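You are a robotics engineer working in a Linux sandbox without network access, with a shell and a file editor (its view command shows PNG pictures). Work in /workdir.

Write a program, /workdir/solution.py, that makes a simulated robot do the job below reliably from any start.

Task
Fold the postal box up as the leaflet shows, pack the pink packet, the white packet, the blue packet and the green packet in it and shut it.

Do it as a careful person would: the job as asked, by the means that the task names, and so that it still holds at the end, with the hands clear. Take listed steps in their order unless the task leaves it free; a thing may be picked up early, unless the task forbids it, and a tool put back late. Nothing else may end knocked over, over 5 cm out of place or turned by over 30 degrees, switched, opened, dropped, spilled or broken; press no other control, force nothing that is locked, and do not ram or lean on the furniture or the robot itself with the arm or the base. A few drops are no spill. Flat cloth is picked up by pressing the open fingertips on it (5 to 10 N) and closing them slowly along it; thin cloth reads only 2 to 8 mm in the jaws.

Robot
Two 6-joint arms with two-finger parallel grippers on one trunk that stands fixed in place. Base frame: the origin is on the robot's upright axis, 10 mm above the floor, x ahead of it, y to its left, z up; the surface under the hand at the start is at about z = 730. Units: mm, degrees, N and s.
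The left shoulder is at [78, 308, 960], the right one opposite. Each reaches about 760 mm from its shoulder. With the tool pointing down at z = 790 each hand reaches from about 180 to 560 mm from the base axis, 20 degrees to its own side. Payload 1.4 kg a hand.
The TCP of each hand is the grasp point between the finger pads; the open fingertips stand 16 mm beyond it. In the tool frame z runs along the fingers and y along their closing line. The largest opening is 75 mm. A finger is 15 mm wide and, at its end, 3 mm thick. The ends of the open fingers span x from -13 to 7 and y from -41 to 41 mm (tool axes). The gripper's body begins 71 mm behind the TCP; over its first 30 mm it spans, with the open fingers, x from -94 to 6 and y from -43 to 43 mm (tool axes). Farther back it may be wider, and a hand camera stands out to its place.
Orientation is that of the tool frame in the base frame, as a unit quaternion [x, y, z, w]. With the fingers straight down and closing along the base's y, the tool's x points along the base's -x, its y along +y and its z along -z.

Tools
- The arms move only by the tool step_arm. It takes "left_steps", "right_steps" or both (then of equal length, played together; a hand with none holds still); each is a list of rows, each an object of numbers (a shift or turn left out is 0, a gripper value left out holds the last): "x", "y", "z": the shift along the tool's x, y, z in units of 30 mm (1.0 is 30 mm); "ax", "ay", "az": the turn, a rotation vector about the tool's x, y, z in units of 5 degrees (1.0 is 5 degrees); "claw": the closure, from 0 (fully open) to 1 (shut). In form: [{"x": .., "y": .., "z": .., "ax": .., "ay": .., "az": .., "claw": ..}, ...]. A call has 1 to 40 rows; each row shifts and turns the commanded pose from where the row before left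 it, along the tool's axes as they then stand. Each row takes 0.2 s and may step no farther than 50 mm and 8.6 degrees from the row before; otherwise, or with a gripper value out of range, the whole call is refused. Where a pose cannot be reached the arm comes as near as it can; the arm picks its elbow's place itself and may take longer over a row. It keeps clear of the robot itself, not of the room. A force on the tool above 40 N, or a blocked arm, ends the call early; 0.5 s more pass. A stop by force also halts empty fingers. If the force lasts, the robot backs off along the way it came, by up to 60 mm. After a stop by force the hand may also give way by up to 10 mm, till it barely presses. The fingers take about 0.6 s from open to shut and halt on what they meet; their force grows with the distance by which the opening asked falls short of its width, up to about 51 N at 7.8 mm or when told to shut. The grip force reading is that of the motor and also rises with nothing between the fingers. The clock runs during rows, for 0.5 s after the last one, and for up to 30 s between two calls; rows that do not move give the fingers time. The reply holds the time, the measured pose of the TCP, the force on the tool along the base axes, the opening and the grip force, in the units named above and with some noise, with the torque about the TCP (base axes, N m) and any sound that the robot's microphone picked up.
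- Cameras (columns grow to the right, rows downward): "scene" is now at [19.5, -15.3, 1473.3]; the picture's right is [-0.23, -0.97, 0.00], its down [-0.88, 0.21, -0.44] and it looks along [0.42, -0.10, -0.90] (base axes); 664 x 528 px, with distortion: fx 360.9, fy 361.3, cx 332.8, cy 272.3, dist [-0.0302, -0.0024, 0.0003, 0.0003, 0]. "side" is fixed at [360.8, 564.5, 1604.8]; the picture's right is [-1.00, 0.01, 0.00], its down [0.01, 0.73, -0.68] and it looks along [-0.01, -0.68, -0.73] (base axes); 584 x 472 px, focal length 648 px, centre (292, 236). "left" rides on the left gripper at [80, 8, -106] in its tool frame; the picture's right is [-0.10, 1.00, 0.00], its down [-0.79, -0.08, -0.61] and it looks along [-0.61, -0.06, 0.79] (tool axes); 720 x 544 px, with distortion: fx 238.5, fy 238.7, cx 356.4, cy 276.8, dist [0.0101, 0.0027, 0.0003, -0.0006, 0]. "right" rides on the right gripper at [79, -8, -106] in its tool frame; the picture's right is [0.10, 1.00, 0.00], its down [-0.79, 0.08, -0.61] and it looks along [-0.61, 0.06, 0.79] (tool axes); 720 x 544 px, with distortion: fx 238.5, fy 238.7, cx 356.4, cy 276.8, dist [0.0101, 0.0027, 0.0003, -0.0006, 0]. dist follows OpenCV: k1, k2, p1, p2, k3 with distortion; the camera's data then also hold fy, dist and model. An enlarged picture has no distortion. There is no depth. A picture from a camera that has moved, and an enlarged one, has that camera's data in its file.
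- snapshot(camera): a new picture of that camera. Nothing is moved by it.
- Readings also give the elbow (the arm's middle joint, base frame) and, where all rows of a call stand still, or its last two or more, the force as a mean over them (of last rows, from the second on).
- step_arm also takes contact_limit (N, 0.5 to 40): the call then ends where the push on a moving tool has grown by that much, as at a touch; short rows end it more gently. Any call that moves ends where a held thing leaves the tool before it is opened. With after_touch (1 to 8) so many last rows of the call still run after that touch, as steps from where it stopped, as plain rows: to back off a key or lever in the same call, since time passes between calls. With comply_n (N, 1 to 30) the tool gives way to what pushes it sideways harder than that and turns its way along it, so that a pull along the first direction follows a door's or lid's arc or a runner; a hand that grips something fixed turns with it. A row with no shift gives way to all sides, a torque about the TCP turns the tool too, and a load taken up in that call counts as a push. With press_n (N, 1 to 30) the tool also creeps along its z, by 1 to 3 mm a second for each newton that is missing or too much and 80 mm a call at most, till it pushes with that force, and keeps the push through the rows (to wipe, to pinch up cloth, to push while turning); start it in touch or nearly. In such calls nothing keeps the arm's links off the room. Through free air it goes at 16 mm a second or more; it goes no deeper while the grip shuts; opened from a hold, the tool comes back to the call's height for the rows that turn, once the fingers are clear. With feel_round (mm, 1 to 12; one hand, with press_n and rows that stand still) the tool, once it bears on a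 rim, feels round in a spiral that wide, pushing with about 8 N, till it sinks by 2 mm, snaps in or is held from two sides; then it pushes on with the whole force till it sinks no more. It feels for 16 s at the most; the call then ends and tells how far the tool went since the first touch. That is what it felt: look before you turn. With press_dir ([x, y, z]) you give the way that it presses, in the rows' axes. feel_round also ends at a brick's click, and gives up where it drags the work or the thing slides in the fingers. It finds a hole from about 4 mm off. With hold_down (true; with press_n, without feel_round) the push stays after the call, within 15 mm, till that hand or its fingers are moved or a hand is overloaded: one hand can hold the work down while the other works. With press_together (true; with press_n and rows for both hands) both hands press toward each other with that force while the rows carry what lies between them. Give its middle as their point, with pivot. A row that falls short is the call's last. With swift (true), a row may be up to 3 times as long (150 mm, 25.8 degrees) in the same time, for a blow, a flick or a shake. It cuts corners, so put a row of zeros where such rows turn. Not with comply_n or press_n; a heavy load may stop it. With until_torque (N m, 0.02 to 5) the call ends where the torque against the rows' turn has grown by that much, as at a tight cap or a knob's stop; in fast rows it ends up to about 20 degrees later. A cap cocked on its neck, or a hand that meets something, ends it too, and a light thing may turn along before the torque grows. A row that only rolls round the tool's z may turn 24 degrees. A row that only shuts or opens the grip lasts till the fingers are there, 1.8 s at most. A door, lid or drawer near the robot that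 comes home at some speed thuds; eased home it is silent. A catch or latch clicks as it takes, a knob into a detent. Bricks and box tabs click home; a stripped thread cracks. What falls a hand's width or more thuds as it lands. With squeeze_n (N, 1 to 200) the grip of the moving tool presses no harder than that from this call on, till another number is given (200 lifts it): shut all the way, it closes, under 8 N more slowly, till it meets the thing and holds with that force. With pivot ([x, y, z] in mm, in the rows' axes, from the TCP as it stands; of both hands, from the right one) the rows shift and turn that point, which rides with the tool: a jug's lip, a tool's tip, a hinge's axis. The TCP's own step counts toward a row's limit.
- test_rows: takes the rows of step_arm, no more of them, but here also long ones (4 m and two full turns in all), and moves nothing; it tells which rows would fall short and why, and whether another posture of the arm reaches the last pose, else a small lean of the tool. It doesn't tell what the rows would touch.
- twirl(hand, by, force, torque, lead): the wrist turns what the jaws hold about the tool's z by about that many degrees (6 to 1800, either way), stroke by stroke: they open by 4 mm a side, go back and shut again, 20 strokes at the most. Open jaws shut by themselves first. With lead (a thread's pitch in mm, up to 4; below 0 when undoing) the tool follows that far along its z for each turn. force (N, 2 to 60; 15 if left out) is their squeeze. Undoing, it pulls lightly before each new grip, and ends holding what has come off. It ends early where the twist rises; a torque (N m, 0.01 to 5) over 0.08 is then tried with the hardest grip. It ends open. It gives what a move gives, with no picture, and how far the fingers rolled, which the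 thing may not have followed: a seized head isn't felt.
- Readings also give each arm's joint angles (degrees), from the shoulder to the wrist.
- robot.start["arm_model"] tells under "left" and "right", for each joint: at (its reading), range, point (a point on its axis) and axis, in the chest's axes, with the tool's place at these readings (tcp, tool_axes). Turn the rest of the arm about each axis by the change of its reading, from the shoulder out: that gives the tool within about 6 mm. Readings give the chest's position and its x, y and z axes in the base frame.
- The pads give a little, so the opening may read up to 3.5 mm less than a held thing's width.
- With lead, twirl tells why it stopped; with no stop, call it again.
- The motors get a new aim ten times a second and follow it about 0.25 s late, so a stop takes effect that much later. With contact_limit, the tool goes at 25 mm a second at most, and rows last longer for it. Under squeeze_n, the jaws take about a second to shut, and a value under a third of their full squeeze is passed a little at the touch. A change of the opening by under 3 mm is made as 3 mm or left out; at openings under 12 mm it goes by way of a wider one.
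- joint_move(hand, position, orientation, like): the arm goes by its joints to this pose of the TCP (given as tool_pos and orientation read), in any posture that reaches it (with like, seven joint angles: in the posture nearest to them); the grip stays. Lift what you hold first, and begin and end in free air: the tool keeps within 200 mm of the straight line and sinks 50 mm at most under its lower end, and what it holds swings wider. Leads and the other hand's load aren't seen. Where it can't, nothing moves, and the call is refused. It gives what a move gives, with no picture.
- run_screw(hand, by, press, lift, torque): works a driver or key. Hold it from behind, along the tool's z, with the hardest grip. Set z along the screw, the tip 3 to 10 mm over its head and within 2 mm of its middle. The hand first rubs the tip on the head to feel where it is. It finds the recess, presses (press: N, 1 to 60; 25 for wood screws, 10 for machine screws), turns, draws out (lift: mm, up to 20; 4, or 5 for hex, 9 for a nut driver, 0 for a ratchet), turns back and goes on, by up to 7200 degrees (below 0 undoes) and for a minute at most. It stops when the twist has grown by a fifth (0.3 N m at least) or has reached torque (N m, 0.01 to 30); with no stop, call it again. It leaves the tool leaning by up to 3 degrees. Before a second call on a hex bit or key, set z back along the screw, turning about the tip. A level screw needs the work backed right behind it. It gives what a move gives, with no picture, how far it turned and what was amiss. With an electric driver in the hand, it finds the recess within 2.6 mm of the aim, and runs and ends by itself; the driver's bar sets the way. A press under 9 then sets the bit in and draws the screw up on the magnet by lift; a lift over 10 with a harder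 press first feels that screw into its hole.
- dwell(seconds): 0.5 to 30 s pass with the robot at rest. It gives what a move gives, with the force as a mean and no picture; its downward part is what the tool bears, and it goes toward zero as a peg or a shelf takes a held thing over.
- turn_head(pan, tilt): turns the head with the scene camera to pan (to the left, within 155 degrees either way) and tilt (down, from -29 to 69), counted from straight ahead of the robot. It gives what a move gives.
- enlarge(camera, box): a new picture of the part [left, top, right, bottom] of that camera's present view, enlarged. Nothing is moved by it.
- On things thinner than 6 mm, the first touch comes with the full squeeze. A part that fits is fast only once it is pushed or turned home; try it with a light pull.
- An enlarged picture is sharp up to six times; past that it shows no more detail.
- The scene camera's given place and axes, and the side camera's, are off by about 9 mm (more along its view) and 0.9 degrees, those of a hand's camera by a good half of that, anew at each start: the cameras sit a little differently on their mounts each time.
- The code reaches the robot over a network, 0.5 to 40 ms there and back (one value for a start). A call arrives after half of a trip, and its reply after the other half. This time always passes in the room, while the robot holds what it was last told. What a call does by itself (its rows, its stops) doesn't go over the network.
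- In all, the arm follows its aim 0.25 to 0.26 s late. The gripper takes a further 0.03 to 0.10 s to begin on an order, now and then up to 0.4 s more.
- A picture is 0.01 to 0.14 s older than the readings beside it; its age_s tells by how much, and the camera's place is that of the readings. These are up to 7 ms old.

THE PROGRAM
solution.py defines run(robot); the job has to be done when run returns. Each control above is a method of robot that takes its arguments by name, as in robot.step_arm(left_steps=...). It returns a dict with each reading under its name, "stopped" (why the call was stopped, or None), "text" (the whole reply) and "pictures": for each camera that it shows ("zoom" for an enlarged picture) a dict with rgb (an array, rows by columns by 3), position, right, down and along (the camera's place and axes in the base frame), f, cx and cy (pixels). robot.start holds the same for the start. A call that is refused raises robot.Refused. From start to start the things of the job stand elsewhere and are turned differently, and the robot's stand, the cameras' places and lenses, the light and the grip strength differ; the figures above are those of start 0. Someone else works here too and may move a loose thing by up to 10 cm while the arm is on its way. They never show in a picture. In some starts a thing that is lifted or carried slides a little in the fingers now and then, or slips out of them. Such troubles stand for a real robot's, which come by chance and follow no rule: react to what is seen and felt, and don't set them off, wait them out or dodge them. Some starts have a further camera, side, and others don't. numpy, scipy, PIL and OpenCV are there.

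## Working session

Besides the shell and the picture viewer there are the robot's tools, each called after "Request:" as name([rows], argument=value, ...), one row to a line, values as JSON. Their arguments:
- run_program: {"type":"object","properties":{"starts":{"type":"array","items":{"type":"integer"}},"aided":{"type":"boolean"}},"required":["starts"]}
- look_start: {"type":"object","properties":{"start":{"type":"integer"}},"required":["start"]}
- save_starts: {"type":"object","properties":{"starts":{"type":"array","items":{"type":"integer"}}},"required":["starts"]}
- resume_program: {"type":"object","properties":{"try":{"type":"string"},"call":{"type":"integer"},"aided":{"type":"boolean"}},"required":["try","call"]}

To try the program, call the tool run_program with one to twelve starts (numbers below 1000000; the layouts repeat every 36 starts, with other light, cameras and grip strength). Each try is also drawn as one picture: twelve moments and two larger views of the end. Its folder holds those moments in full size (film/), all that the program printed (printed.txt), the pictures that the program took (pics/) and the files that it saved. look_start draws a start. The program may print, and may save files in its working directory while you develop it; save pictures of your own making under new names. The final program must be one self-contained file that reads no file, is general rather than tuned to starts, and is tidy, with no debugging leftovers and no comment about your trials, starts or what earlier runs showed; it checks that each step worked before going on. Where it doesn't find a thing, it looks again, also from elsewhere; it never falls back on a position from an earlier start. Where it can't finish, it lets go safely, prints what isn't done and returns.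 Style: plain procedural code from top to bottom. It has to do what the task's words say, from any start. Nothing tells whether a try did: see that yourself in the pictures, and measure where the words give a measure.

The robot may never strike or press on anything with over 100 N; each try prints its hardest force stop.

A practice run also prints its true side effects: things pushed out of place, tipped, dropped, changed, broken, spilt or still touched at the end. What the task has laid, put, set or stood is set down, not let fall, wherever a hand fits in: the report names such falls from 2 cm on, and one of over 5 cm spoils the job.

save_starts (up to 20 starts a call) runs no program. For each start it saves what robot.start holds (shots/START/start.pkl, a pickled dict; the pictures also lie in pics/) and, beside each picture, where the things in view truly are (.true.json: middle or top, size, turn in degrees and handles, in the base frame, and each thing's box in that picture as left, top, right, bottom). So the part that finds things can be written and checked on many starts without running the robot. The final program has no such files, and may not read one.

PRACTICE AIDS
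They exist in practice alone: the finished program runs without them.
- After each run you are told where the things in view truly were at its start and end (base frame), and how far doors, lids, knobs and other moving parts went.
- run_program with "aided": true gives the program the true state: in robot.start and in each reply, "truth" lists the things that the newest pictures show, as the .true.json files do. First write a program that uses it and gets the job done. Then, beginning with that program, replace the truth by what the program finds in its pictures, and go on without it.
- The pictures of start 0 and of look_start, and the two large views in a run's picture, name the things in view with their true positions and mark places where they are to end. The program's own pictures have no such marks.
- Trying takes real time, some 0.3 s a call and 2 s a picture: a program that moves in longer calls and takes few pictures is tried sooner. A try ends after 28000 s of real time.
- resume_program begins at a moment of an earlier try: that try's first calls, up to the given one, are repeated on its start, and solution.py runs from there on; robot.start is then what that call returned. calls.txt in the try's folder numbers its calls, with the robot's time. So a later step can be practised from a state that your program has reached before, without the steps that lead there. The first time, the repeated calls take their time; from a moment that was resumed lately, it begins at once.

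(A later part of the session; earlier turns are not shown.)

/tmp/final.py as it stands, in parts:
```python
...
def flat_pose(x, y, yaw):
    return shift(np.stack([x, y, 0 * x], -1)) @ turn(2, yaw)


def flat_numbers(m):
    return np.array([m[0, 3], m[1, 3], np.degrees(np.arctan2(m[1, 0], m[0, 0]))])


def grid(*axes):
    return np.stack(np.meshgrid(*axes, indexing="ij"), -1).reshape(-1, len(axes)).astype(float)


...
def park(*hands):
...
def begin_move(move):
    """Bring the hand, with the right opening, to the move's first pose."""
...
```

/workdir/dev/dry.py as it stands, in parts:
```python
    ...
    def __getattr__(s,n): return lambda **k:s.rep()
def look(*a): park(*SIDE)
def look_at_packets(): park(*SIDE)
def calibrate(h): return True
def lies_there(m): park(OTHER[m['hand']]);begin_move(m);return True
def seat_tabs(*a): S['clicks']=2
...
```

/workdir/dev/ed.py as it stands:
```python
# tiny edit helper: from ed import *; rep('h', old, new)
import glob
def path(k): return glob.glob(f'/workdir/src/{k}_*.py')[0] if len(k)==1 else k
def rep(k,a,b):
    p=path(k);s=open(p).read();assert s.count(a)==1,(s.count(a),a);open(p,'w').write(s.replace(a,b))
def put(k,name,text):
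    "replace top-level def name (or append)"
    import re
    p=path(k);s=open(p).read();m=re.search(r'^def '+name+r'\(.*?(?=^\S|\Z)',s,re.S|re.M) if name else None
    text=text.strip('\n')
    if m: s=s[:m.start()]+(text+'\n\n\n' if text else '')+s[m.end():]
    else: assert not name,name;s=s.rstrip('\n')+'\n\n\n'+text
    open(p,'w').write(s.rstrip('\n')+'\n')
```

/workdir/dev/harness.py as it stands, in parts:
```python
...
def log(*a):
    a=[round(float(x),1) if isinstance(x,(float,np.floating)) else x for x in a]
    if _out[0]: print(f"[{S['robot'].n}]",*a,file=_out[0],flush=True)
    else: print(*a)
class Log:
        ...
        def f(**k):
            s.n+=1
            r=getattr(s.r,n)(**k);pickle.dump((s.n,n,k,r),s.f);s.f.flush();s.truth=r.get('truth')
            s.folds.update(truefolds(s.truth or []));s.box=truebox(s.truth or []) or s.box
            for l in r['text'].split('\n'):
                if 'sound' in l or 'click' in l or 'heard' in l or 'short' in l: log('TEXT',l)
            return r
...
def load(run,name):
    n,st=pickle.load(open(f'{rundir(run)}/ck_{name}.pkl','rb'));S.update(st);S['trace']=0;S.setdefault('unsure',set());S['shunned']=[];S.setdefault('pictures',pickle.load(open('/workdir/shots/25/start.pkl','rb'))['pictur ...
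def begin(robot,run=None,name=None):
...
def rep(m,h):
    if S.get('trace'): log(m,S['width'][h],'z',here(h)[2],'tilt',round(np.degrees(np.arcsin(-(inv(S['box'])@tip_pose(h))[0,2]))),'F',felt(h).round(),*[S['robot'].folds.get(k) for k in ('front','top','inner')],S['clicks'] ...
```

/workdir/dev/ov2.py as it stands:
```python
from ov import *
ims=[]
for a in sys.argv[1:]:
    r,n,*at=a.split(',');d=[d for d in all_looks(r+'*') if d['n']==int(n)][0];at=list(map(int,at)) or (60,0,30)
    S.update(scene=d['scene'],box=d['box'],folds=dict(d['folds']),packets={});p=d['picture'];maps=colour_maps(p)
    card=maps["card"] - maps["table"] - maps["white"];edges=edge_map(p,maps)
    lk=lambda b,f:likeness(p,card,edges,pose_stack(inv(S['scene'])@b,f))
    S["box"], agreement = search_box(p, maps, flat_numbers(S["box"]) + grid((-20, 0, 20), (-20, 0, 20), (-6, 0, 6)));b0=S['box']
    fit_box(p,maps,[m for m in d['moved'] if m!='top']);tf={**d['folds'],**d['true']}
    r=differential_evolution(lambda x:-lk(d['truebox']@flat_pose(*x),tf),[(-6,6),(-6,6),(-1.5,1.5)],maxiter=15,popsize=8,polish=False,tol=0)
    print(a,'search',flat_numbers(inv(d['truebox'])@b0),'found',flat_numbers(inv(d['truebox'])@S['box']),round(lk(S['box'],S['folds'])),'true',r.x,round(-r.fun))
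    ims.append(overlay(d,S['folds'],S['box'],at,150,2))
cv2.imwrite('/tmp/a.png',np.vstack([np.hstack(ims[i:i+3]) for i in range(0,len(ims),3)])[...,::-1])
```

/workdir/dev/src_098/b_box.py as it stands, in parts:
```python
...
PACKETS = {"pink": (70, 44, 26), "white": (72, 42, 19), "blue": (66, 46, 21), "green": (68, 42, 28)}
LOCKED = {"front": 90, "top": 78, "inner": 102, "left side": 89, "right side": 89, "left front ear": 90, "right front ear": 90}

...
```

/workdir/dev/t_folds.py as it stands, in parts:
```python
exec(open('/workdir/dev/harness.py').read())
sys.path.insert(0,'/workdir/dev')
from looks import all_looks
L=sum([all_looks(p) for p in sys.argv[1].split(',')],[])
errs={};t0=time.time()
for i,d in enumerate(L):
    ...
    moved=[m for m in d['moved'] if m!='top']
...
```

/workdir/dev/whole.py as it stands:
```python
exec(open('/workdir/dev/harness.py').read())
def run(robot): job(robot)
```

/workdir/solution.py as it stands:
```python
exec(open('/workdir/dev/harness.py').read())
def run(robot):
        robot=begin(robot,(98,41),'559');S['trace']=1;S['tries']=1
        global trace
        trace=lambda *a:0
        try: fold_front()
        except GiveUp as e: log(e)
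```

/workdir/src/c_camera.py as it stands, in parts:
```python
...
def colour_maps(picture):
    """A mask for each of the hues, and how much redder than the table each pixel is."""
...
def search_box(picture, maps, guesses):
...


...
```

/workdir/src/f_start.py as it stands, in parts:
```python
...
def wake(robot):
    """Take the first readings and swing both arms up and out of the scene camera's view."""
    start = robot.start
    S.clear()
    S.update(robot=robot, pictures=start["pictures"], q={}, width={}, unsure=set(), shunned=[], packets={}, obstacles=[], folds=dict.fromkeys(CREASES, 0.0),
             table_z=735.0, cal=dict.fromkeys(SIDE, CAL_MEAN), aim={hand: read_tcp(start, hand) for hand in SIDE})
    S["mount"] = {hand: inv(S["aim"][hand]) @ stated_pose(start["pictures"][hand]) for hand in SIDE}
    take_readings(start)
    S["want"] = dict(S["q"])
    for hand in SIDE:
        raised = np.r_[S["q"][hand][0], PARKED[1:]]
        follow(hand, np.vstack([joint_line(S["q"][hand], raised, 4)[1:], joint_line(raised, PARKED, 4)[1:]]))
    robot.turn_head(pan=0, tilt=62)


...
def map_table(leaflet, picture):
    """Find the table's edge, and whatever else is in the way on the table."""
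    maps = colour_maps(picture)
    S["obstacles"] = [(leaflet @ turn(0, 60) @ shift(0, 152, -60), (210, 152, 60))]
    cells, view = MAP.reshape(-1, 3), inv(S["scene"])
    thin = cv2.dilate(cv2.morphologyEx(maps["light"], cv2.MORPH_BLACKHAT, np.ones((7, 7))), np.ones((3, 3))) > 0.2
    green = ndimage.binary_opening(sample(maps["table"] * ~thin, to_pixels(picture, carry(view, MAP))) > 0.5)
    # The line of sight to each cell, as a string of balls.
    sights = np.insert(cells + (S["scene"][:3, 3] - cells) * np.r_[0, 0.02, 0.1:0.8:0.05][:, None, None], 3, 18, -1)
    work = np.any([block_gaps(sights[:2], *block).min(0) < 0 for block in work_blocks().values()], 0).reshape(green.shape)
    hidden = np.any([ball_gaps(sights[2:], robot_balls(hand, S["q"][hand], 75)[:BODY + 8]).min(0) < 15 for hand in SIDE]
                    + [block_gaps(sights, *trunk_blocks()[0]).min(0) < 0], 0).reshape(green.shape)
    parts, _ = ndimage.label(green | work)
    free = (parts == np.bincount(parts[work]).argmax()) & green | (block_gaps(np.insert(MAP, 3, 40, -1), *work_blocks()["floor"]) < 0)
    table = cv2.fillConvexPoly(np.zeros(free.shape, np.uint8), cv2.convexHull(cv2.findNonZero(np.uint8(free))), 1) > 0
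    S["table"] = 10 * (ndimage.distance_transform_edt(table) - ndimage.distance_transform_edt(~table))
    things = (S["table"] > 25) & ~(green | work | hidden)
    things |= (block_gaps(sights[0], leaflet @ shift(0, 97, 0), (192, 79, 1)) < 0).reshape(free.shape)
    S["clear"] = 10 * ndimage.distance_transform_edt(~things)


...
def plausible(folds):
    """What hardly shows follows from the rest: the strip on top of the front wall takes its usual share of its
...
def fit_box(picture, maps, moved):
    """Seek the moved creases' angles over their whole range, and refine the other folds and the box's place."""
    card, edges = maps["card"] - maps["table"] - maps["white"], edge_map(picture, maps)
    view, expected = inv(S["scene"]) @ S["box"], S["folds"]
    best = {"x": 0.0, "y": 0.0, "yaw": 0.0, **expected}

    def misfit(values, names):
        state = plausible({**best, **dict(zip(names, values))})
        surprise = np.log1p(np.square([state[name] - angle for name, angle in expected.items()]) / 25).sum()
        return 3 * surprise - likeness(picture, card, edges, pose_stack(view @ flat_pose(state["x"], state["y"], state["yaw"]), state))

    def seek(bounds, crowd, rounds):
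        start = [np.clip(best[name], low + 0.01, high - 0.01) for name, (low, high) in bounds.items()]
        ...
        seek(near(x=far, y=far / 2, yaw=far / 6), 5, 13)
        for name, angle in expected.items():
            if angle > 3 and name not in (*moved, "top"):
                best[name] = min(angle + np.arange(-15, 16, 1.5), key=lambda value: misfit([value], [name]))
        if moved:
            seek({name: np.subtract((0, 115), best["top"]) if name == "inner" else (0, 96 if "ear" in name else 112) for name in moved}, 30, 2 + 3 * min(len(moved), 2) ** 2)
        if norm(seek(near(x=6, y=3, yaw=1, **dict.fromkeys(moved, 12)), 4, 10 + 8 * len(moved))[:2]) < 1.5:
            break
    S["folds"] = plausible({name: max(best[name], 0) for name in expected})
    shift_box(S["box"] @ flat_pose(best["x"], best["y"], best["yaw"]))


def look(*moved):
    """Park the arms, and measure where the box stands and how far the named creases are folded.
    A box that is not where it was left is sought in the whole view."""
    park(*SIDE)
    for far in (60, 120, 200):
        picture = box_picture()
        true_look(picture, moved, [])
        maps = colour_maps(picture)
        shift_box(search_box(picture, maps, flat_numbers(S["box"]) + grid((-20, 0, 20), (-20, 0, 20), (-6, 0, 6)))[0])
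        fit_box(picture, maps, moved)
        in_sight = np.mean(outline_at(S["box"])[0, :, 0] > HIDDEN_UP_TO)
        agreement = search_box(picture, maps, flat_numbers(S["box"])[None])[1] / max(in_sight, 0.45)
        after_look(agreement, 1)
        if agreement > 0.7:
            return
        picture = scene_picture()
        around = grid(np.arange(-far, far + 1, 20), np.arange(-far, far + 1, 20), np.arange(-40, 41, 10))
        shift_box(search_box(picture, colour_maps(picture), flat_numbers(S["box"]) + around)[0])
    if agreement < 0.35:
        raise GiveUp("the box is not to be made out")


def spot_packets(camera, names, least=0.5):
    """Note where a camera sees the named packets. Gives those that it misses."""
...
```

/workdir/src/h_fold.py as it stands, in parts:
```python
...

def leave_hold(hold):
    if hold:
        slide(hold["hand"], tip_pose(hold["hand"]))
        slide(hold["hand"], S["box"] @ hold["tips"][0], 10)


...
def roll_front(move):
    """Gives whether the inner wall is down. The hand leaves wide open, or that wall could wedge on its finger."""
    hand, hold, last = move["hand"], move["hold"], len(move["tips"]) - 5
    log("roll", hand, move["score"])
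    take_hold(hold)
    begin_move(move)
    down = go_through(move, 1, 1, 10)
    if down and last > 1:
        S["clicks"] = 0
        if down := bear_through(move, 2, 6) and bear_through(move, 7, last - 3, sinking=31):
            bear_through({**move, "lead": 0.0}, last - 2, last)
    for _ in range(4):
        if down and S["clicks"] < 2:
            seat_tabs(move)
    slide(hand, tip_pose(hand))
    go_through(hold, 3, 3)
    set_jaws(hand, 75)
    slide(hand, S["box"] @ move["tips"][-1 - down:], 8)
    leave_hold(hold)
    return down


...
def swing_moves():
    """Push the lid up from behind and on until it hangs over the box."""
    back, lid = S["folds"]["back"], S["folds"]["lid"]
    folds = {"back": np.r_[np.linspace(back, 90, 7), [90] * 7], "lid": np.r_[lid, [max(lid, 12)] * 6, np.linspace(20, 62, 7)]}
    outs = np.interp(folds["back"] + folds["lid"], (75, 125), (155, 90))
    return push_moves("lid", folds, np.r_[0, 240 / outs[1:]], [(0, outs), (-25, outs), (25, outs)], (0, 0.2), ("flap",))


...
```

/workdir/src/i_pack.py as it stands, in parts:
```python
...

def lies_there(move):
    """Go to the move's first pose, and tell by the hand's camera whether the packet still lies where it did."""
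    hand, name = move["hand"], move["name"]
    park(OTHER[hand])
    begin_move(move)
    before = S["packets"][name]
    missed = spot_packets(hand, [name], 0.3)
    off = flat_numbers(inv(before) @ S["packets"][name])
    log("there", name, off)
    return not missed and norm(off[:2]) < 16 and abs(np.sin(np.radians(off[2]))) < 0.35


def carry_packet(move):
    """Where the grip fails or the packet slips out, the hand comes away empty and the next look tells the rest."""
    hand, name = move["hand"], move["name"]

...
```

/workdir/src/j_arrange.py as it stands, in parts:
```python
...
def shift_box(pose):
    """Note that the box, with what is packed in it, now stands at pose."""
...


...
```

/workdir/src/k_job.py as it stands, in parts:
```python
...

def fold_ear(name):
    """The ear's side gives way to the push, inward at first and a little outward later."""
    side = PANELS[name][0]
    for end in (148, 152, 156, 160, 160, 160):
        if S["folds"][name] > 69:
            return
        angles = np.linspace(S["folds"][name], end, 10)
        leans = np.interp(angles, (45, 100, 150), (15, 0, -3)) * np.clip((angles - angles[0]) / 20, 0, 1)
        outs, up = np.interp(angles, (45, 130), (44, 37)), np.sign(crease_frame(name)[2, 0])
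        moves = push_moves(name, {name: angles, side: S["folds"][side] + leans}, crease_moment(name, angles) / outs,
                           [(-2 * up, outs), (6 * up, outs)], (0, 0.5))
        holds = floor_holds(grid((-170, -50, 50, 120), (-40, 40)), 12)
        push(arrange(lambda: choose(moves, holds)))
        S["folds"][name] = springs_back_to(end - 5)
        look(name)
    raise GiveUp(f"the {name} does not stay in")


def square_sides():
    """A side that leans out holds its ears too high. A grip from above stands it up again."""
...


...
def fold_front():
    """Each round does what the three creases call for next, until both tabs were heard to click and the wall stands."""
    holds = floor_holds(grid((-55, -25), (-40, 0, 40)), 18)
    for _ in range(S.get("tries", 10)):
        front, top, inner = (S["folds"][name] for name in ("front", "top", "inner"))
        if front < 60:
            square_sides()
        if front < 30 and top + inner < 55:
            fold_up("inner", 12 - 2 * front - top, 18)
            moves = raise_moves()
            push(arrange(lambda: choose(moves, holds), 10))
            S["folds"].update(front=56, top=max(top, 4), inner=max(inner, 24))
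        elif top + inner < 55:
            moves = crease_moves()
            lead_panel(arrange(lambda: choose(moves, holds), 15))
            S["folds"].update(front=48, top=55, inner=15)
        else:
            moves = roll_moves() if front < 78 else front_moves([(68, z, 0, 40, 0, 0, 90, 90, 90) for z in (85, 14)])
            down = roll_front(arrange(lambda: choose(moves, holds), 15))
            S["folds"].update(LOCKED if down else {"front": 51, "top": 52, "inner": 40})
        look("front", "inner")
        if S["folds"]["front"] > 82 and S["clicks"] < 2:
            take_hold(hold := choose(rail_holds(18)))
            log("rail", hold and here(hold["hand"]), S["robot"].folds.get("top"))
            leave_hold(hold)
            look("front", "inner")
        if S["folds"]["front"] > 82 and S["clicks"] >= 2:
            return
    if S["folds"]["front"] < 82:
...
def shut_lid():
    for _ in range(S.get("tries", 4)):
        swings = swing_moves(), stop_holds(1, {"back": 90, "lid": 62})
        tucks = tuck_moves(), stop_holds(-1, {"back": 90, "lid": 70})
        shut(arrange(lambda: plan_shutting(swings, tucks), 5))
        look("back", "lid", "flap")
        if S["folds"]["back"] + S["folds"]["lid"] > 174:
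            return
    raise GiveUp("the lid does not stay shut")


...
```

```bash
cd /workdir/dev; cat > e_.py <<'EOF'
from ed import *
rep('f','''    """Seek the moved creases' angles over their whole range, and refine the other folds and the box's place."""
    card,''','''    """Seek the moved creases' angles over their whole range, and refine the other folds and the box's place.
    Gives the likeness reached, the box's pose and the folds."""
    box = search_box(picture, maps, flat_numbers(S["box"]) + grid((-20, 0, 20), (-20, 0, 20), (-6, 0, 6)))[0]
    card,''')
rep('f','''view, expected = inv(S["scene"]) @ S["box"], S["folds"]''','''view, expected = inv(S["scene"]) @ box, S["folds"]''')
rep('f','''    S["folds"] = plausible({name: max(best[name], 0) for name in expected})
    shift_box(S["box"] @ flat_pose(best["x"], best["y"], best["yaw"]))
''','''    return -misfit((), ()), box @ flat_pose(best["x"], best["y"], best["yaw"]), plausible({name: max(best[name], 0) for name in expected})
''')
rep('f','''    """Park the arms, and measure where the box stands and how far the named creases are folded.
    A box that is not where it was left is sought in the whole view."""
    park(*SIDE)
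''','''    """Park the arms, and measure where the box stands and how far the named creases are folded, starting from the
    folds expected and from the others given. A box that is not where it was left is sought in the whole view."""
    park(*SIDE)
    guesses = [{**S["folds"], **folds} for folds in ({}, *others)]
''')
rep('f','def look(*moved):','def look(*moved, others=()):')
rep('f','''        maps = colour_maps(picture)
        shift_box(search_box(picture, maps, flat_numbers(S["box"]) + grid((-20, 0, 20), (-20, 0, 20), (-6, 0, 6)))[0])
        fit_box(picture, maps, moved)
''','''        maps, fits = colour_maps(picture), []
        for S["folds"] in guesses:
            fits.append(fit_box(picture, maps, moved))
        _, box, S["folds"] = max(fits, key=lambda fit: fit[0])
        shift_box(box)
''')
rep('b','''LOCKED = {''','''SPRUNG = {"front": 50, "top": 55, "inner": 50}
LOCKED = {''')
rep('k','''S["folds"].update(LOCKED if down else {"front": 51, "top": 52, "inner": 40})
        look("front", "inner")''','''S["folds"].update(SPRUNG)
        look("front", "inner", others=[LOCKED] * (top + inner >= 55))''')
rep('k','''            down = roll_front(arrange''','''            roll_front(arrange''')
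rep('k','''            leave_hold(hold)
            look("front", "inner")''','''            leave_hold(hold)
            look("front", "inner", others=[SPRUNG])''')
rep('h','''    """Gives whether the inner wall is down. The hand leaves wide open, or that wall could wedge on its finger."""''','''    """The hand leaves wide open, or the inner wall could wedge on its finger."""''')
rep('h','''    leave_hold(hold)
    return down
''','''    leave_hold(hold)
''')
rep('k','''        if front < 60:
            square_sides()
''','''        if front < 60:
            square_sides()
            for name in ("left front ear", "right front ear"):
                fold_ear(name, 62)
''')
rep('k','def fold_ear(name):','def fold_ear(name, least=69):')
rep('k','''S["folds"][name] > 69:''','''S["folds"][name] > least:''')
rep('k','''look("back", "lid", "flap")''','''look("back", "lid", "flap", others=[{"back": 50, "lid": 40, "flap": 58}])''')
rep('h','''"lid": np.r_[lid, [max(lid, 12)] * 6, np.linspace(20, 62, 7)]}''','''"lid": np.maximum(lid, np.r_[0, [12] * 6, np.linspace(20, 62, 7)])}''')
put('i','lies_there','''
def lies_there(move):
    """Go to the move's first pose, and tell by the hand's camera whether the packet still lies where it did.
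    Two cameras that keep differing are granted more and more."""
    hand, name = move["hand"], move["name"]
    park(OTHER[hand])
    begin_move(move)
    before = S["packets"][name]
    missed = spot_packets(hand, [name], 0.3)
    x, y, yaw = flat_numbers(inv(before) @ S["packets"][name])
    log("there", name, np.r_[x, y, yaw], missed or "")
    off = 35 if missed else max(np.hypot(x, y), 46 * abs(np.sin(np.radians(yaw))))
    S["doubts"] = 0 if off < 16 + 10 * S["doubts"] else S["doubts"] + 1
    return S["doubts"] == 0
''')
rep('f','shunned=[], packets','shunned=[], doubts=0, packets')
rep('harness.py',"S['shunned']=[];S.setdefault('pictures'","S['shunned']=[];S['doubts']=0;S.setdefault('pictures'")
rep('dry.py','def look(*a): park(*SIDE)','''def look(*a,others=()):
    park(*SIDE)
    if LOCKED in others: S['folds'].update(LOCKED)''')
rep('t_folds.py','''    S["box"], agreement = search_box(p, maps, flat_numbers(S["box"]) + grid((-20, 0, 20), (-20, 0, 20), (-6, 0, 6)))
    S['packets']={};fit_box(p,maps,moved)
''','''    S['packets']={};fits=[]
    for o in [{}]+([LOCKED,SPRUNG] if 'front' in moved and d['folds']['inner']>30 else []):
        S['folds']={**d['folds'],**o};fits.append(fit_box(p,maps,moved))
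    _,S['box'],S['folds']=max(fits,key=lambda f:f[0])
''')
rep('ov2.py','''    S["box"], agreement = search_box(p, maps, flat_numbers(S["box"]) + grid((-20, 0, 20), (-20, 0, 20), (-6, 0, 6)));b0=S['box']
    fit_box(p,maps,[m for m in d['moved'] if m!='top']);''','''    b0=S['box'];_,S['box'],S['folds']=fit_box(p,maps,[m for m in d['moved'] if m!='top']);''')
EOF
python3 e_.py; grep -n "doubts\|shunned" fakesurvey.py; cat fakesurvey.py | head -30; (time python3 t_folds.py '103_start76*') 2>&1 | tail -14
```

```text
7:    r=S.get('robot');S.clear();S.update(robot=r,q={},width={},unsure=set(),shunned=[],cal=dict.fromkeys(SIDE,CAL_MEAN));truth_state(th);B=S['box'];S['table_z']=truebox(th)[0][2]-1.5
import json
def fake_survey(s):
    p_=f'/workdir/dev/sv_{s}.pkl'
    if os.path.exists(p_): S.update(pickle.load(open(p_,'rb')));return
    st=pickle.load(open(f'/workdir/shots/{s}/start.pkl','rb'))
    th=json.load(open(f'/workdir/shots/{s}/pics/000_side.true.json'))['things']+json.load(open(f'/workdir/shots/{s}/pics/000_scene.true.json'))['things']
    r=S.get('robot');S.clear();S.update(robot=r,q={},width={},unsure=set(),shunned=[],cal=dict.fromkeys(SIDE,CAL_MEAN));truth_state(th);B=S['box'];S['table_z']=truebox(th)[0][2]-1.5
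    S['folds']=dict.fromkeys(CREASES,0.);take_readings(st);S.pop('reply')
    p=S['scene_picture']=st['pictures']['scene'];S['scene']=shift(0,0,-740)@stated_pose(p);S['box']=flat_pose(400,0,0);maps=colour_maps(p)
    b,sc=search_box(p,maps,flat_numbers(B)+grid((-20,0,20),(-20,0,20),(0,)))
    view,tr=fit_view(p,inv(S['scene'])@b,(12,8,5,4,3));S['scene']=B@inv(view);S['box']=B
    a=search_leaflet(p,maps);sc=S['scene'];p2=st['pictures']['side'];S['scene']=shift(0,0,-S['table_z'])@stated_pose(p2);b=search_leaflet(p2,colour_maps(p2));S['scene']=sc
    print(s,f'{a[1]:.2f} {b[1]:.2f} {norm((a[0]-b[0])[:3,3]):.0f}',end=' | ');map_table(max(a,b,key=lambda x:x[1])[0],p)
    S['q']=dict.fromkeys(SIDE,PARKED);S['want']=dict(S['q']);S['aim']={h:foot(h)@arm_frames(h,PARKED)[-1] for h in SIDE};S['things']=th
    pickle.dump({k:v for k,v in S.items() if k!='robot'},open(p_,'wb'))
2 103_start76 136 LS* 35>41/34
3 103_start76 156 LS* 59>47/40
26 103_start76 585 inner 19>33/27
28 103_start76 645 LFE 90>98/82 RFE 90>94/82
29 103_start76 684 LFE 90>98/82 RFE 90>96/82
30 103_start76 693 inner 51>108/112 LFE 75>76/82 RFE 75>75/82
49 103_start76 1071 LW* 74>29/39
{'x': '0.1±0.6', 'y': '0.1±0.6', 'w': '0.3±0.3', 'LS*': '2.5±2.3', 'LS': '1.0±0.9', 'RS*': '-0.6±0.8', 'RS': '-1.1±1.2', 'inner': '0.2±1.8', 'LFE*': '-2.0±0.8', 'LFE': '0.9±3.6', 'RFE*': '-2.2±0.0', 'RFE': '0.5±3.4', 'LBE*': '3.1±0.0', 'LBE': '1.1±1.1', 'RBE*': '0.8±0.0', 'RBE': '0.2±1.2', 'inner*': '-0.2±1.7', 'front*': '-0.8±0.7', 'front': '-0.5±0.8', 'flap*': '1.5±2.9', 'flap': '1.8±0.9', 'RW*': '0.7±0.7', 'LW*': '-1.1±3.6', 'RW': '-0.1±0.6', 'back*': '-0.0±1.9', 'LW': '1.9±0.8', 'lid*': '1.0±1.6'} 2.062157255631906

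real	1m51.824s
user	1m51.836s
sys	0m0.282s
```

```bash
cd /workdir; sed -i "s/if os.path.exists(p_): S.update(pickle.load(open(p_,'rb')));return/if os.path.exists(p_): S.update(pickle.load(open(p_,'rb')),doubts=0);return/" dev/fakesurvey.py; cp dev/whole.py solution.py; time dev/dryall 0 4 21 24
```

```text
0 110 s place 5 tow 5 aside 4 draw 0 low lead22 push23 push31 | ok ['12']
4 83 s place 7 tow 5 aside 2 draw 2 low push9 lead20 lift31 | ok ['12']
21 70 s place 7 tow 5 aside 4 draw 0 low lift22 lift22 push23 | ok ['12']
24 175 s place 7 tow 7 aside 6 draw 0 low push4 lead30 push30 | ok ['12']
real	4m46.037s
user	6m55.841s
sys	0m18.017s
```

Request:
run_program(starts=[110,112,114,116,117,121], aided=true)

```text
start 110: the program crashed; ended at 1035 s after 518 calls; force stops 0; side effects: none; picture: runs/106_start110/film.png
truly, at the start (base frame, mm): postal box middle [347.0, -154.0, 734.0], turned 125.0 degrees; packet middle [621.0, -57.0, 746.0], turned 31.0 degrees; postal box inside top [346.0, -155.0, 736.0], turned 125.0 degrees; packet middle [583.0, 131.0, 742.0], turned 118.0 degrees; packet middle [474.0, 100.0, 743.0], turned 55.0 degrees; packet middle [536.0, 34.0, 747.0], turned -24.0 degrees; postal box right side middle [272.0, -47.0, 734.0], turned to 0.0 degrees (shut 90.0, open 0.0); postal box back wall middle [253.0, -221.0, 734.0], turned to -0.0 degrees (shut 90.0, open 0.0); postal box right back ear middle [178.0, -114.0, 734.0], turned to 0.0 degrees (shut 90.0, open 0.0); postal box front wall middle [442.0, -87.0, 734.0], turned to -0.0 degrees (shut 90.0, open 0.0); postal box right front ear middle [368.0, 21.0, 734.0], turned to -0.0 degrees (shut 90.0, open 0.0); postal box wall top middle [464.0,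 -71.0, 734.0], turned to -0.0 degrees (shut 90.0, open 0.0); postal box left side middle [423.0, -261.0, 734.0], turned to 0.0 degrees (shut 90.0, open 0.0); postal box inner wall middle [486.0, -56.0, 734.0], turned to 0.0 degrees (shut 90.0, open 0.0); postal box left back ear middle [329.0, -327.0, 734.0], turned to 0.0 degrees (shut 90.0, open 0.0); postal box lid middle [163.0, -284.0, 734.0], turned to 0.0 degrees (shut 90.0, open 0.0)
truly, at the end (base frame, mm): postal box middle [406.0, -174.0, 734.0], turned 144.0 degrees; packet middle [728.0, 52.0, 746.0], turned 23.0 degrees; postal box inside top [405.0, -175.0, 736.0], turned 144.0 degrees; packet middle [583.0, 131.0, 742.0], turned 118.0 degrees; packet middle [474.0, 100.0, 743.0], turned 55.0 degrees; packet middle [348.0, -599.0, 747.0], turned -50.0 degrees; postal box left back ear middle [422.0, -300.0, 764.0], turned to 79.6 degrees (shut 90.0, open 0.0); postal box inner wall middle [486.0, -63.0, 797.0], turned to 15.5 degrees (shut 90.0, open 0.0); postal box left side middle [498.0, -239.0, 758.0], turned to 76.0 degrees (shut 90.0, open 0.0); postal box back wall middle [339.0, -268.0, 734.0], turned to 0.0 degrees (shut 90.0, open 0.0); postal box wall top middle [480.0, -72.0, 773.0], turned to 2.0 degrees (shut 90.0, open 0.0); postal box right front ear middle [393.0, -48.0, 764.0], turned to 77.0 degrees (shut 90.0, open 0.0); postal box front wall middle [469.0, -86.0, 752.0], turned to 48.9 degrees (shut 90.0, open 0.0); postal box right back ear middle [283.0, -199.0, 764.0], turned to 80.7 degrees (shut 90.0, open 0.0); postal box left front ear middle [530.0, -147.0, 764.0], turned to 77.9 degrees (shut 90.0, open 0.0); postal box right side middle [315.0, -108.0, 758.0], turned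 to 77.0 degrees (shut 90.0, open 0.0)
truly, parts that move: postal box right side turns from 90 (shut) to 0 (open) degrees: 0 at the start, 0 to 136.6 on the way, 77 at the end; postal box back wall turns from 90 (shut) to 0 (open) degrees: -0 at the start, -0.4 to 0.4 on the way, 0 at the end; postal box right back ear turns from 90 (shut) to 0 (open) degrees: 0 at the start, -4.4 to 151.8 on the way, 80.7 at the end; postal box front wall turns from 90 (shut) to 0 (open) degrees: -0 at the start, -1 to 94.3 on the way, 48.9 at the end; postal box right front ear turns from 90 (shut) to 0 (open) degrees: -0 at the start, -4.4 to 146.5 on the way, 77 at the end; postal box wall top turns from 90 (shut) to 0 (open) degrees: -0 at the start, -0.1 to 14.3 on the way, 2 at the end; postal box left side turns from 90 (shut) to 0 (open) degrees: 0 at the start, 0 to 134.4 on the way, 76 at the end; postal box inner wall turns from 90 (shut) to 0 (open) degrees: 0 at the start, -0.5 to 37.9 on the way, 15.5 at the end
Traceback (most recent call last):
  File "solution.py", line 2, in run
    def run(robot): job(robot)
                    ~~~^^^^^^^
  File "<string>", line 165, in job
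  File "/workdir/src/k_job.py", line 107, in fold_front
    look("front", "inner", others=[LOCKED] * (top + inner >= 55))
                                  ~~~~~~~~~^~~~~~~~~~~~~~~~~~~~~
TypeError: can't multiply sequence by non-int of type 'numpy.bool'

start 112: the program crashed; ended at 1184 s after 561 calls; force stops 0; side effects: none; picture: runs/106_start112/film.png
truly, at the start (base frame, mm): postal box middle [329.0, -224.0, 735.0], turned 128.0 degrees; packet middle [633.0, 78.0, 747.0], turned -13.0 degrees; postal box inside top [327.0, -225.0, 737.0], turned 128.0 degrees; packet middle [530.0, -27.0, 743.0], turned -97.0 degrees; packet middle [600.0, -155.0, 744.0], turned 167.0 degrees; packet middle [720.0, -71.0, 748.0], turned 6.0 degrees; postal box right front ear middle [342.0, -49.0, 735.0], turned to -0.0 degrees (shut 90.0, open 0.0); postal box right side middle [249.0, -121.0, 735.0], turned to 0.0 degrees (shut 90.0, open 0.0); postal box back wall middle [237.0, -295.0, 735.0], turned to -0.0 degrees (shut 90.0, open 0.0); postal box right back ear middle [158.0, -191.0, 735.0], turned to 0.0 degrees (shut 90.0, open 0.0); postal box front wall middle [420.0, -153.0, 735.0], turned to -0.0 degrees (shut 90.0, open 0.0); postal box wall top middle [442.0, -137.0, 735.0], turned to -0.0 degrees (shut 90.0, open 0.0); postal box inner wall middle [463.0, -120.0, 735.0], turned to 0.0 degrees (shut 90.0, open 0.0); postal box left side middle [409.0, -327.0, 735.0], turned to 0.0 degrees (shut 90.0, open 0.0); postal box left back ear middle [317.0, -398.0, 735.0], turned to 0.0 degrees (shut 90.0, open 0.0); postal box lid middle [150.0, -363.0, 735.0], turned to 0.0 degrees (shut 90.0, open 0.0)
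truly, at the end (base frame, mm): postal box middle [392.0, -156.0, 735.0], turned 156.0 degrees; packet middle [633.0, 78.0, 747.0], turned -13.0 degrees; postal box inside top [392.0, -158.0, 737.0], turned 156.0 degrees; packet middle [259.0, -654.0, 743.0], turned 120.0 degrees; packet middle [338.0, -723.0, 744.0], turned 125.0 degrees; packet middle [720.0, -71.0, 748.0], turned 6.0 degrees; postal box left back ear middle [432.0, -274.0, 763.0], turned to 82.3 degrees (shut 90.0, open 0.0); postal box inner wall middle [447.0, -33.0, 799.0], turned to 16.4 degrees (shut 90.0, open 0.0); postal box left side middle [493.0, -201.0, 759.0], turned to 80.4 degrees (shut 90.0, open 0.0); postal box back wall middle [345.0, -262.0, 735.0], turned to 0.0 degrees (shut 90.0, open 0.0); postal box wall top middle [443.0, -41.0, 773.0], turned to 8.8 degrees (shut 90.0, open 0.0); postal box front wall middle [436.0, -57.0, 753.0], turned to 47.1 degrees (shut 90.0, open 0.0); postal box right back ear middle [277.0, -206.0, 764.0], turned to 81.0 degrees (shut 90.0, open 0.0); postal box right front ear middle [354.0, -36.0, 764.0], turned to 77.7 degrees (shut 90.0, open 0.0); postal box left front ear middle [503.0, -107.0, 764.0], turned to 86.5 degrees (shut 90.0, open 0.0); postal box right side middle [291.0, -111.0, 759.0], turned to 79.0 degrees (shut 90.0, open 0.0)
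truly, parts that move: postal box right front ear turns from 90 (shut) to 0 (open) degrees: -0 at the start, -12.7 to 145.5 on the way, 77.7 at the end; postal box right side turns from 90 (shut) to 0 (open) degrees: 0 at the start, 0 to 140.6 on the way, 79 at the end; postal box back wall turns from 90 (shut) to 0 (open) degrees: -0 at the start, -0.1 to 0.9 on the way, 0 at the end; postal box right back ear turns from 90 (shut) to 0 (open) degrees: 0 at the start, -12.7 to 153.5 on the way, 81 at the end; postal box front wall turns from 90 (shut) to 0 (open) degrees: -0 at the start, -4.1 to 91.4 on the way, 47.1 at the end; postal box wall top turns from 90 (shut) to 0 (open) degrees: -0 at the start, -0 to 23.3 on the way, 8.8 at the end; postal box inner wall turns from 90 (shut) to 0 (open) degrees: 0 at the start, 0 to 35.5 on the way, 16.4 at the end; postal box left side turns from 90 (shut) to 0 (open) degrees: 0 at the start, 0 to 136.6 on the way, 80.4 at the end
Traceback (most recent call last):
  File "solution.py", line 2, in run
    def run(robot): job(robot)
                    ~~~^^^^^^^
  File "<string>", line 165, in job
  File "/workdir/src/k_job.py", line 107, in fold_front
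    look("front", "inner", others=[LOCKED] * (top + inner >= 55))
                                  ~~~~~~~~~^~~~~~~~~~~~~~~~~~~~~
TypeError: can't multiply sequence by non-int of type 'numpy.bool'

start 114: the program crashed; ended at 985 s after 498 calls; force stops 0; side effects: none; picture: runs/106_start114/film.png
truly, at the start (base frame, mm): postal box middle [334.0, -33.0, 741.0], turned 138.0 degrees; packet middle [469.0, 264.0, 752.0], turned -15.0 degrees; postal box inside top [332.0, -34.0, 742.0], turned 138.0 degrees; packet middle [389.0, 200.0, 749.0], turned -23.0 degrees; packet middle [624.0, 167.0, 750.0], turned -82.0 degrees; packet middle [547.0, 107.0, 753.0], turned -123.0 degrees; postal box back wall middle [256.0, -118.0, 741.0], turned to -0.0 degrees (shut 90.0, open 0.0); postal box right back ear middle [160.0, -30.0, 741.0], turned to 0.0 degrees (shut 90.0, open 0.0); postal box right side middle [237.0, 55.0, 741.0], turned to 0.0 degrees (shut 90.0, open 0.0); postal box right front ear middle [316.0, 142.0, 741.0], turned to -0.0 degrees (shut 90.0, open 0.0); postal box lid middle [181.0, -200.0, 741.0], turned to 0.0 degrees (shut 90.0, open 0.0); postal box left back ear middle [352.0, -206.0, 741.0], turned to 0.0 degrees (shut 90.0, open 0.0); postal box left side middle [430.0, -121.0, 741.0], turned to 0.0 degrees (shut 90.0, open 0.0); postal box front wall middle [412.0, 53.0, 741.0], turned to -0.0 degrees (shut 90.0, open 0.0); postal box right lid wing middle [90.0, -121.0, 741.0], turned to 0.0 degrees (shut 90.0, open 0.0); postal box wall top middle [430.0, 73.0, 741.0], turned to -0.0 degrees (shut 90.0, open 0.0)
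truly, at the end (base frame, mm): postal box middle [449.0, 2.0, 741.0], turned 145.0 degrees; packet middle [469.0, 264.0, 752.0], turned -15.0 degrees; postal box inside top [448.0, 1.0, 742.0], turned 145.0 degrees; packet middle [518.0, 371.0, 749.0], turned 9.0 degrees; packet middle [632.0, 233.0, 750.0], turned -5.0 degrees; packet middle [610.0, 322.0, 753.0], turned -177.0 degrees; postal box left back ear middle [466.0, -124.0, 770.0], turned to 79.6 degrees (shut 90.0, open 0.0); postal box left side middle [541.0, -62.0, 764.0], turned to 76.5 degrees (shut 90.0, open 0.0); postal box back wall middle [382.0, -92.0, 741.0], turned to 0.0 degrees (shut 90.0, open 0.0); postal box inner wall middle [527.0, 113.0, 804.0], turned to 21.9 degrees (shut 90.0, open 0.0); postal box wall top middle [522.0, 105.0, 779.0], turned to 1.0 degrees (shut 90.0, open 0.0); postal box right front ear middle [435.0, 127.0, 770.0], turned to 79.1 degrees (shut 90.0, open 0.0); postal box right back ear middle [325.0, -26.0, 769.0], turned to 77.2 degrees (shut 90.0, open 0.0); postal box front wall middle [511.0, 90.0, 759.0], turned to 48.0 degrees (shut 90.0, open 0.0); postal box left front ear middle [573.0, 31.0, 771.0], turned to 76.6 degrees (shut 90.0, open 0.0); postal box right side middle [358.0, 66.0, 764.0], turned to 78.6 degrees (shut 90.0, open 0.0)
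truly, parts that move: postal box back wall turns from 90 (shut) to 0 (open) degrees: -0 at the start, -0.7 to 0.2 on the way, 0 at the end; postal box right back ear turns from 90 (shut) to 0 (open) degrees: 0 at the start, -6.5 to 145.9 on the way, 77.2 at the end; postal box right side turns from 90 (shut) to 0 (open) degrees: 0 at the start, 0 to 137.7 on the way, 78.6 at the end; postal box right front ear turns from 90 (shut) to 0 (open) degrees: -0 at the start, -6.5 to 152.4 on the way, 79.1 at the end; postal box lid turns from 90 (shut) to 0 (open) degrees: 0 at the start, -0.1 to 0.2 on the way, -0 at the end; postal box left back ear turns from 90 (shut) to 0 (open) degrees: 0 at the start, -5.2 to 149.6 on the way, 79.6 at the end; postal box left side turns from 90 (shut) to 0 (open) degrees: 0 at the start, 0 to 137 on the way, 76.5 at the end; postal box front wall turns from 90 (shut) to 0 (open) degrees: -0 at the start, -0.1 to 93 on the way, 48 at the end
Traceback (most recent call last):
  File "solution.py", line 2, in run
    def run(robot): job(robot)
                    ~~~^^^^^^^
  File "<string>", line 165, in job
  File "/workdir/src/k_job.py", line 107, in fold_front
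    look("front", "inner", others=[LOCKED] * (top + inner >= 55))
                                  ~~~~~~~~~^~~~~~~~~~~~~~~~~~~~~
TypeError: can't multiply sequence by non-int of type 'numpy.bool'

start 116: the program crashed; ended at 1159 s after 583 calls; force stops 0; side effects: none; picture: runs/106_start116/film.png
truly, at the start (base frame, mm): postal box middle [350.0, -239.0, 733.0], turned 123.0 degrees; packet middle [563.0, 90.0, 744.0], turned -38.0 degrees; postal box inside top [349.0, -240.0, 734.0], turned 123.0 degrees; packet middle [549.0, -143.0, 741.0], turned -55.0 degrees; packet middle [385.0, 14.0, 742.0], turned -159.0 degrees; packet middle [615.0, -47.0, 745.0], turned -60.0 degrees; postal box right side middle [278.0, -129.0, 733.0], turned to 0.0 degrees (shut 90.0, open 0.0); postal box right back ear middle [182.0, -193.0, 733.0], turned to 0.0 degrees (shut 90.0, open 0.0); postal box back wall middle [253.0, -302.0, 733.0], turned to -0.0 degrees (shut 90.0, open 0.0); postal box right front ear middle [377.0, -65.0, 733.0], turned to -0.0 degrees (shut 90.0, open 0.0); postal box front wall middle [447.0, -175.0, 733.0], turned to -0.0 degrees (shut 90.0, open 0.0); postal box right lid wing middle [92.0, -263.0, 733.0], turned to 0.0 degrees (shut 90.0, open 0.0); postal box lid middle [161.0, -363.0, 733.0], turned to 0.0 degrees (shut 90.0, open 0.0); postal box wall top middle [470.0, -160.0, 733.0], turned to -0.0 degrees (shut 90.0, open 0.0); postal box left side middle [422.0, -348.0, 733.0], turned to 0.0 degrees (shut 90.0, open 0.0); postal box left back ear middle [325.0, -411.0, 733.0], turned to 0.0 degrees (shut 90.0, open 0.0)
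truly, at the end (base frame, mm): postal box middle [398.0, -71.0, 733.0], turned 163.0 degrees; packet middle [597.0, 101.0, 744.0], turned -78.0 degrees; postal box inside top [398.0, -73.0, 734.0], turned 163.0 degrees; packet middle [251.0, -673.0, 741.0], turned -65.0 degrees; packet middle [618.0, -168.0, 742.0], turned -167.0 degrees; packet middle [615.0, -47.0, 745.0], turned -60.0 degrees; postal box left back ear middle [453.0, -185.0, 762.0], turned to 81.0 degrees (shut 90.0, open 0.0); postal box inner wall middle [438.0, 58.0, 796.0], turned to 26.5 degrees (shut 90.0, open 0.0); postal box left side middle [505.0, -104.0, 756.0], turned to 76.5 degrees (shut 90.0, open 0.0); postal box back wall middle [364.0, -182.0, 733.0], turned to 0.0 degrees (shut 90.0, open 0.0); postal box wall top middle [435.0, 50.0, 771.0], turned to 1.0 degrees (shut 90.0, open 0.0); postal box front wall middle [430.0, 32.0, 751.0], turned to 47.0 degrees (shut 90.0, open 0.0); postal box right back ear middle [289.0, -135.0, 762.0], turned to 80.1 degrees (shut 90.0, open 0.0); postal box right front ear middle [346.0, 43.0, 762.0], turned to 77.7 degrees (shut 90.0, open 0.0); postal box left front ear middle [507.0, -5.0, 763.0], turned to 76.0 degrees (shut 90.0, open 0.0); postal box right side middle [291.0, -39.0, 757.0], turned to 77.8 degrees (shut 90.0, open 0.0)
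truly, parts that move: postal box right side turns from 90 (shut) to 0 (open) degrees: 0 at the start, 0 to 137.7 on the way, 77.8 at the end; postal box right back ear turns from 90 (shut) to 0 (open) degrees: 0 at the start, -6.7 to 153.2 on the way, 80.1 at the end; postal box back wall turns from 90 (shut) to 0 (open) degrees: -0 at the start, -0.2 to 0.4 on the way, 0 at the end; postal box right front ear turns from 90 (shut) to 0 (open) degrees: -0 at the start, -6.7 to 145.4 on the way, 77.7 at the end; postal box front wall turns from 90 (shut) to 0 (open) degrees: -0 at the start, -0.2 to 91.2 on the way, 47 at the end; postal box right lid wing turns from 90 (shut) to 0 (open) degrees: 0 at the start, 0 to 0.1 on the way, 0.1 at the end; postal box lid turns from 90 (shut) to 0 (open) degrees: 0 at the start, 0 to 0 on the way, -0 at the end; postal box wall top turns from 90 (shut) to 0 (open) degrees: -0 at the start, -1 to 11.2 on the way, 1 at the end
Traceback (most recent call last):
  File "solution.py", line 2, in run
    def run(robot): job(robot)
                    ~~~^^^^^^^
  File "<string>", line 165, in job
  File "/workdir/src/k_job.py", line 107, in fold_front
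    look("front", "inner", others=[LOCKED] * (top + inner >= 55))
                                  ~~~~~~~~~^~~~~~~~~~~~~~~~~~~~~
TypeError: can't multiply sequence by non-int of type 'numpy.bool'

start 117: the program crashed; ended at 908 s after 460 calls; force stops 0; side effects: post white was dropped, not set down; picture: runs/106_start117/film.png
truly, at the start (base frame, mm): postal box middle [406.0, -64.0, 745.0], turned 131.0 degrees; packet middle [562.0, 372.0, 756.0], turned 66.0 degrees; postal box inside top [405.0, -65.0, 746.0], turned 131.0 degrees; packet middle [530.0, 161.0, 753.0], turned -115.0 degrees; packet middle [645.0, 309.0, 754.0], turned -176.0 degrees; packet middle [632.0, 150.0, 757.0], turned -120.0 degrees; postal box right back ear middle [234.0, -42.0, 745.0], turned to 0.0 degrees (shut 90.0, open 0.0); postal box back wall middle [319.0, -141.0, 745.0], turned to -0.0 degrees (shut 90.0, open 0.0); postal box right side middle [320.0, 34.0, 745.0], turned to 0.0 degrees (shut 90.0, open 0.0); postal box right lid wing middle [154.0, -124.0, 745.0], turned to 0.0 degrees (shut 90.0, open 0.0); postal box lid middle [236.0, -213.0, 745.0], turned to 0.0 degrees (shut 90.0, open 0.0); postal box right front ear middle [409.0, 111.0, 745.0], turned to -0.0 degrees (shut 90.0, open 0.0); postal box left back ear middle [405.0, -238.0, 745.0], turned to 0.0 degrees (shut 90.0, open 0.0); postal box front wall middle [493.0, 12.0, 745.0], turned to -0.0 degrees (shut 90.0, open 0.0); postal box left side middle [492.0, -163.0, 745.0], turned to 0.0 degrees (shut 90.0, open 0.0); postal box left lid wing middle [313.0, -306.0, 745.0], turned to 0.0 degrees (shut 90.0, open 0.0)
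truly, at the end (base frame, mm): postal box middle [487.0, 52.0, 745.0], turned 155.0 degrees; packet middle [562.0, 372.0, 756.0], turned 66.0 degrees; postal box inside top [486.0, 51.0, 747.0], turned 155.0 degrees; packet middle [677.0, 116.0, 753.0], turned -61.0 degrees; packet middle [645.0, 309.0, 754.0], turned -176.0 degrees; packet middle [657.0, 225.0, 758.0], turned -136.0 degrees; postal box left back ear middle [527.0, -68.0, 775.0], turned to 80.4 degrees (shut 90.0, open 0.0); postal box back wall middle [439.0, -53.0, 745.0], turned to -0.0 degrees (shut 90.0, open 0.0); postal box left side middle [590.0, 5.0, 768.0], turned to 74.5 degrees (shut 90.0, open 0.0); postal box inner wall middle [545.0, 177.0, 807.0], turned to 20.9 degrees (shut 90.0, open 0.0); postal box wall top middle [540.0, 168.0, 783.0], turned to 1.0 degrees (shut 90.0, open 0.0); postal box right back ear middle [370.0, 4.0, 774.0], turned to 79.8 degrees (shut 90.0, open 0.0); postal box front wall middle [533.0, 151.0, 763.0], turned to 46.8 degrees (shut 90.0, open 0.0); postal box right front ear middle [451.0, 175.0, 775.0], turned to 75.3 degrees (shut 90.0, open 0.0); postal box left front ear middle [606.0, 104.0, 776.0], turned to 73.1 degrees (shut 90.0, open 0.0); postal box right side middle [386.0, 99.0, 769.0], turned to 77.1 degrees (shut 90.0, open 0.0)
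truly, parts that move: postal box right back ear turns from 90 (shut) to 0 (open) degrees: 0 at the start, -11.7 to 149.8 on the way, 79.8 at the end; postal box back wall turns from 90 (shut) to 0 (open) degrees: -0 at the start, -0.6 to 0.9 on the way, -0 at the end; postal box right side turns from 90 (shut) to 0 (open) degrees: 0 at the start, 0 to 140.1 on the way, 77.1 at the end; postal box right lid wing turns from 90 (shut) to 0 (open) degrees: 0 at the start, 0 to 0 on the way, 0 at the end; postal box lid turns from 90 (shut) to 0 (open) degrees: 0 at the start, -0.2 to 0 on the way, -0 at the end; postal box right front ear turns from 90 (shut) to 0 (open) degrees: -0 at the start, -11.7 to 141.5 on the way, 75.3 at the end; postal box left back ear turns from 90 (shut) to 0 (open) degrees: 0 at the start, -4.9 to 150 on the way, 80.4 at the end; postal box front wall turns from 90 (shut) to 0 (open) degrees: -0 at the start, -4.2 to 91.9 on the way, 46.8 at the end
Traceback (most recent call last):
  File "solution.py", line 2, in run
    def run(robot): job(robot)
                    ~~~^^^^^^^
  File "<string>", line 165, in job
  File "/workdir/src/k_job.py", line 107, in fold_front
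    look("front", "inner", others=[LOCKED] * (top + inner >= 55))
                                  ~~~~~~~~~^~~~~~~~~~~~~~~~~~~~~
TypeError: can't multiply sequence by non-int of type 'numpy.bool'

start 121: the program crashed; ended at 1069 s after 524 calls; force stops 1, the hardest at 40 N; side effects: none; picture: runs/106_start121/film.png
truly, at the start (base frame, mm): postal box middle [302.0, -118.0, 747.0], turned 142.0 degrees; packet middle [433.0, 180.0, 759.0], turned -145.0 degrees; postal box inside top [301.0, -119.0, 749.0], turned 142.0 degrees; packet middle [535.0, 95.0, 755.0], turned -155.0 degrees; packet middle [638.0, 7.0, 756.0], turned 125.0 degrees; packet middle [565.0, -122.0, 760.0], turned -13.0 degrees; postal box left side middle [405.0, -198.0, 747.0], turned to 0.0 degrees (shut 90.0, open 0.0); postal box right front ear middle [271.0, 55.0, 747.0], turned to -0.0 degrees (shut 90.0, open 0.0); postal box left back ear middle [334.0, -289.0, 747.0], turned to 0.0 degrees (shut 90.0, open 0.0); postal box back wall middle [231.0, -209.0, 747.0], turned to -0.0 degrees (shut 90.0, open 0.0); postal box inner wall middle [406.0, 17.0, 747.0], turned to 0.0 degrees (shut 90.0, open 0.0); postal box wall top middle [390.0, -4.0, 747.0], turned to -0.0 degrees (shut 90.0, open 0.0); postal box front wall middle [373.0, -26.0, 747.0], turned to -0.0 degrees (shut 90.0, open 0.0); postal box left front ear middle [477.0, -105.0, 747.0], turned to -0.0 degrees (shut 90.0, open 0.0); postal box left lid wing middle [257.0, -373.0, 747.0], turned to 0.0 degrees (shut 90.0, open 0.0); postal box right side middle [199.0, -37.0, 747.0], turned to 0.0 degrees (shut 90.0, open 0.0)
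truly, at the end (base frame, mm): postal box middle [387.0, -144.0, 747.0], turned 139.0 degrees; packet middle [433.0, 180.0, 759.0], turned -145.0 degrees; postal box inside top [386.0, -145.0, 749.0], turned 139.0 degrees; packet middle [514.0, 235.0, 755.0], turned 172.0 degrees; packet middle [330.0, -655.0, 756.0], turned -52.0 degrees; packet middle [260.0, -587.0, 760.0], turned -56.0 degrees; postal box left back ear middle [391.0, -269.0, 776.0], turned to 81.1 degrees (shut 90.0, open 0.0); postal box inner wall middle [476.0, -41.0, 811.0], turned to 15.5 degrees (shut 90.0, open 0.0); postal box left side middle [471.0, -216.0, 771.0], turned to 79.5 degrees (shut 90.0, open 0.0); postal box back wall middle [312.0, -231.0, 747.0], turned to 0.0 degrees (shut 90.0, open 0.0); postal box wall top middle [469.0, -49.0, 786.0], turned to 3.7 degrees (shut 90.0, open 0.0); postal box right front ear middle [386.0, -17.0, 777.0], turned to 76.4 degrees (shut 90.0, open 0.0); postal box front wall middle [457.0, -62.0, 766.0], turned to 48.8 degrees (shut 90.0, open 0.0); postal box right back ear middle [260.0, -159.0, 777.0], turned to 77.1 degrees (shut 90.0, open 0.0); postal box left front ear middle [510.0, -128.0, 776.0], turned to 83.0 degrees (shut 90.0, open 0.0); postal box right side middle [302.0, -71.0, 771.0], turned to 77.0 degrees (shut 90.0, open 0.0)
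truly, parts that move: postal box left side turns from 90 (shut) to 0 (open) degrees: 0 at the start, 0 to 137.7 on the way, 79.5 at the end; postal box right front ear turns from 90 (shut) to 0 (open) degrees: -0 at the start, -7.1 to 143 on the way, 76.4 at the end; postal box left back ear turns from 90 (shut) to 0 (open) degrees: 0 at the start, -6.5 to 153 on the way, 81.1 at the end; postal box back wall turns from 90 (shut) to 0 (open) degrees: -0 at the start, -0.2 to 0.3 on the way, 0 at the end; postal box inner wall turns from 90 (shut) to 0 (open) degrees: 0 at the start, 0 to 37.9 on the way, 15.5 at the end; postal box wall top turns from 90 (shut) to 0 (open) degrees: -0 at the start, -0 to 14.6 on the way, 3.7 at the end; postal box front wall turns from 90 (shut) to 0 (open) degrees: -0 at the start, -1.6 to 93.9 on the way, 48.8 at the end; postal box left front ear turns from 90 (shut) to 0 (open) degrees: -0 at the start, -6.6 to 151.3 on the way, 83 at the end
Traceback (most recent call last):
  File "solution.py", line 2, in run
    def run(robot): job(robot)
                    ~~~^^^^^^^
  File "<string>", line 165, in job
  File "/workdir/src/k_job.py", line 107, in fold_front
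    look("front", "inner", others=[LOCKED] * (top + inner >= 55))
                                  ~~~~~~~~~^~~~~~~~~~~~~~~~~~~~~
TypeError: can't multiply sequence by non-int of type 'numpy.bool'
```

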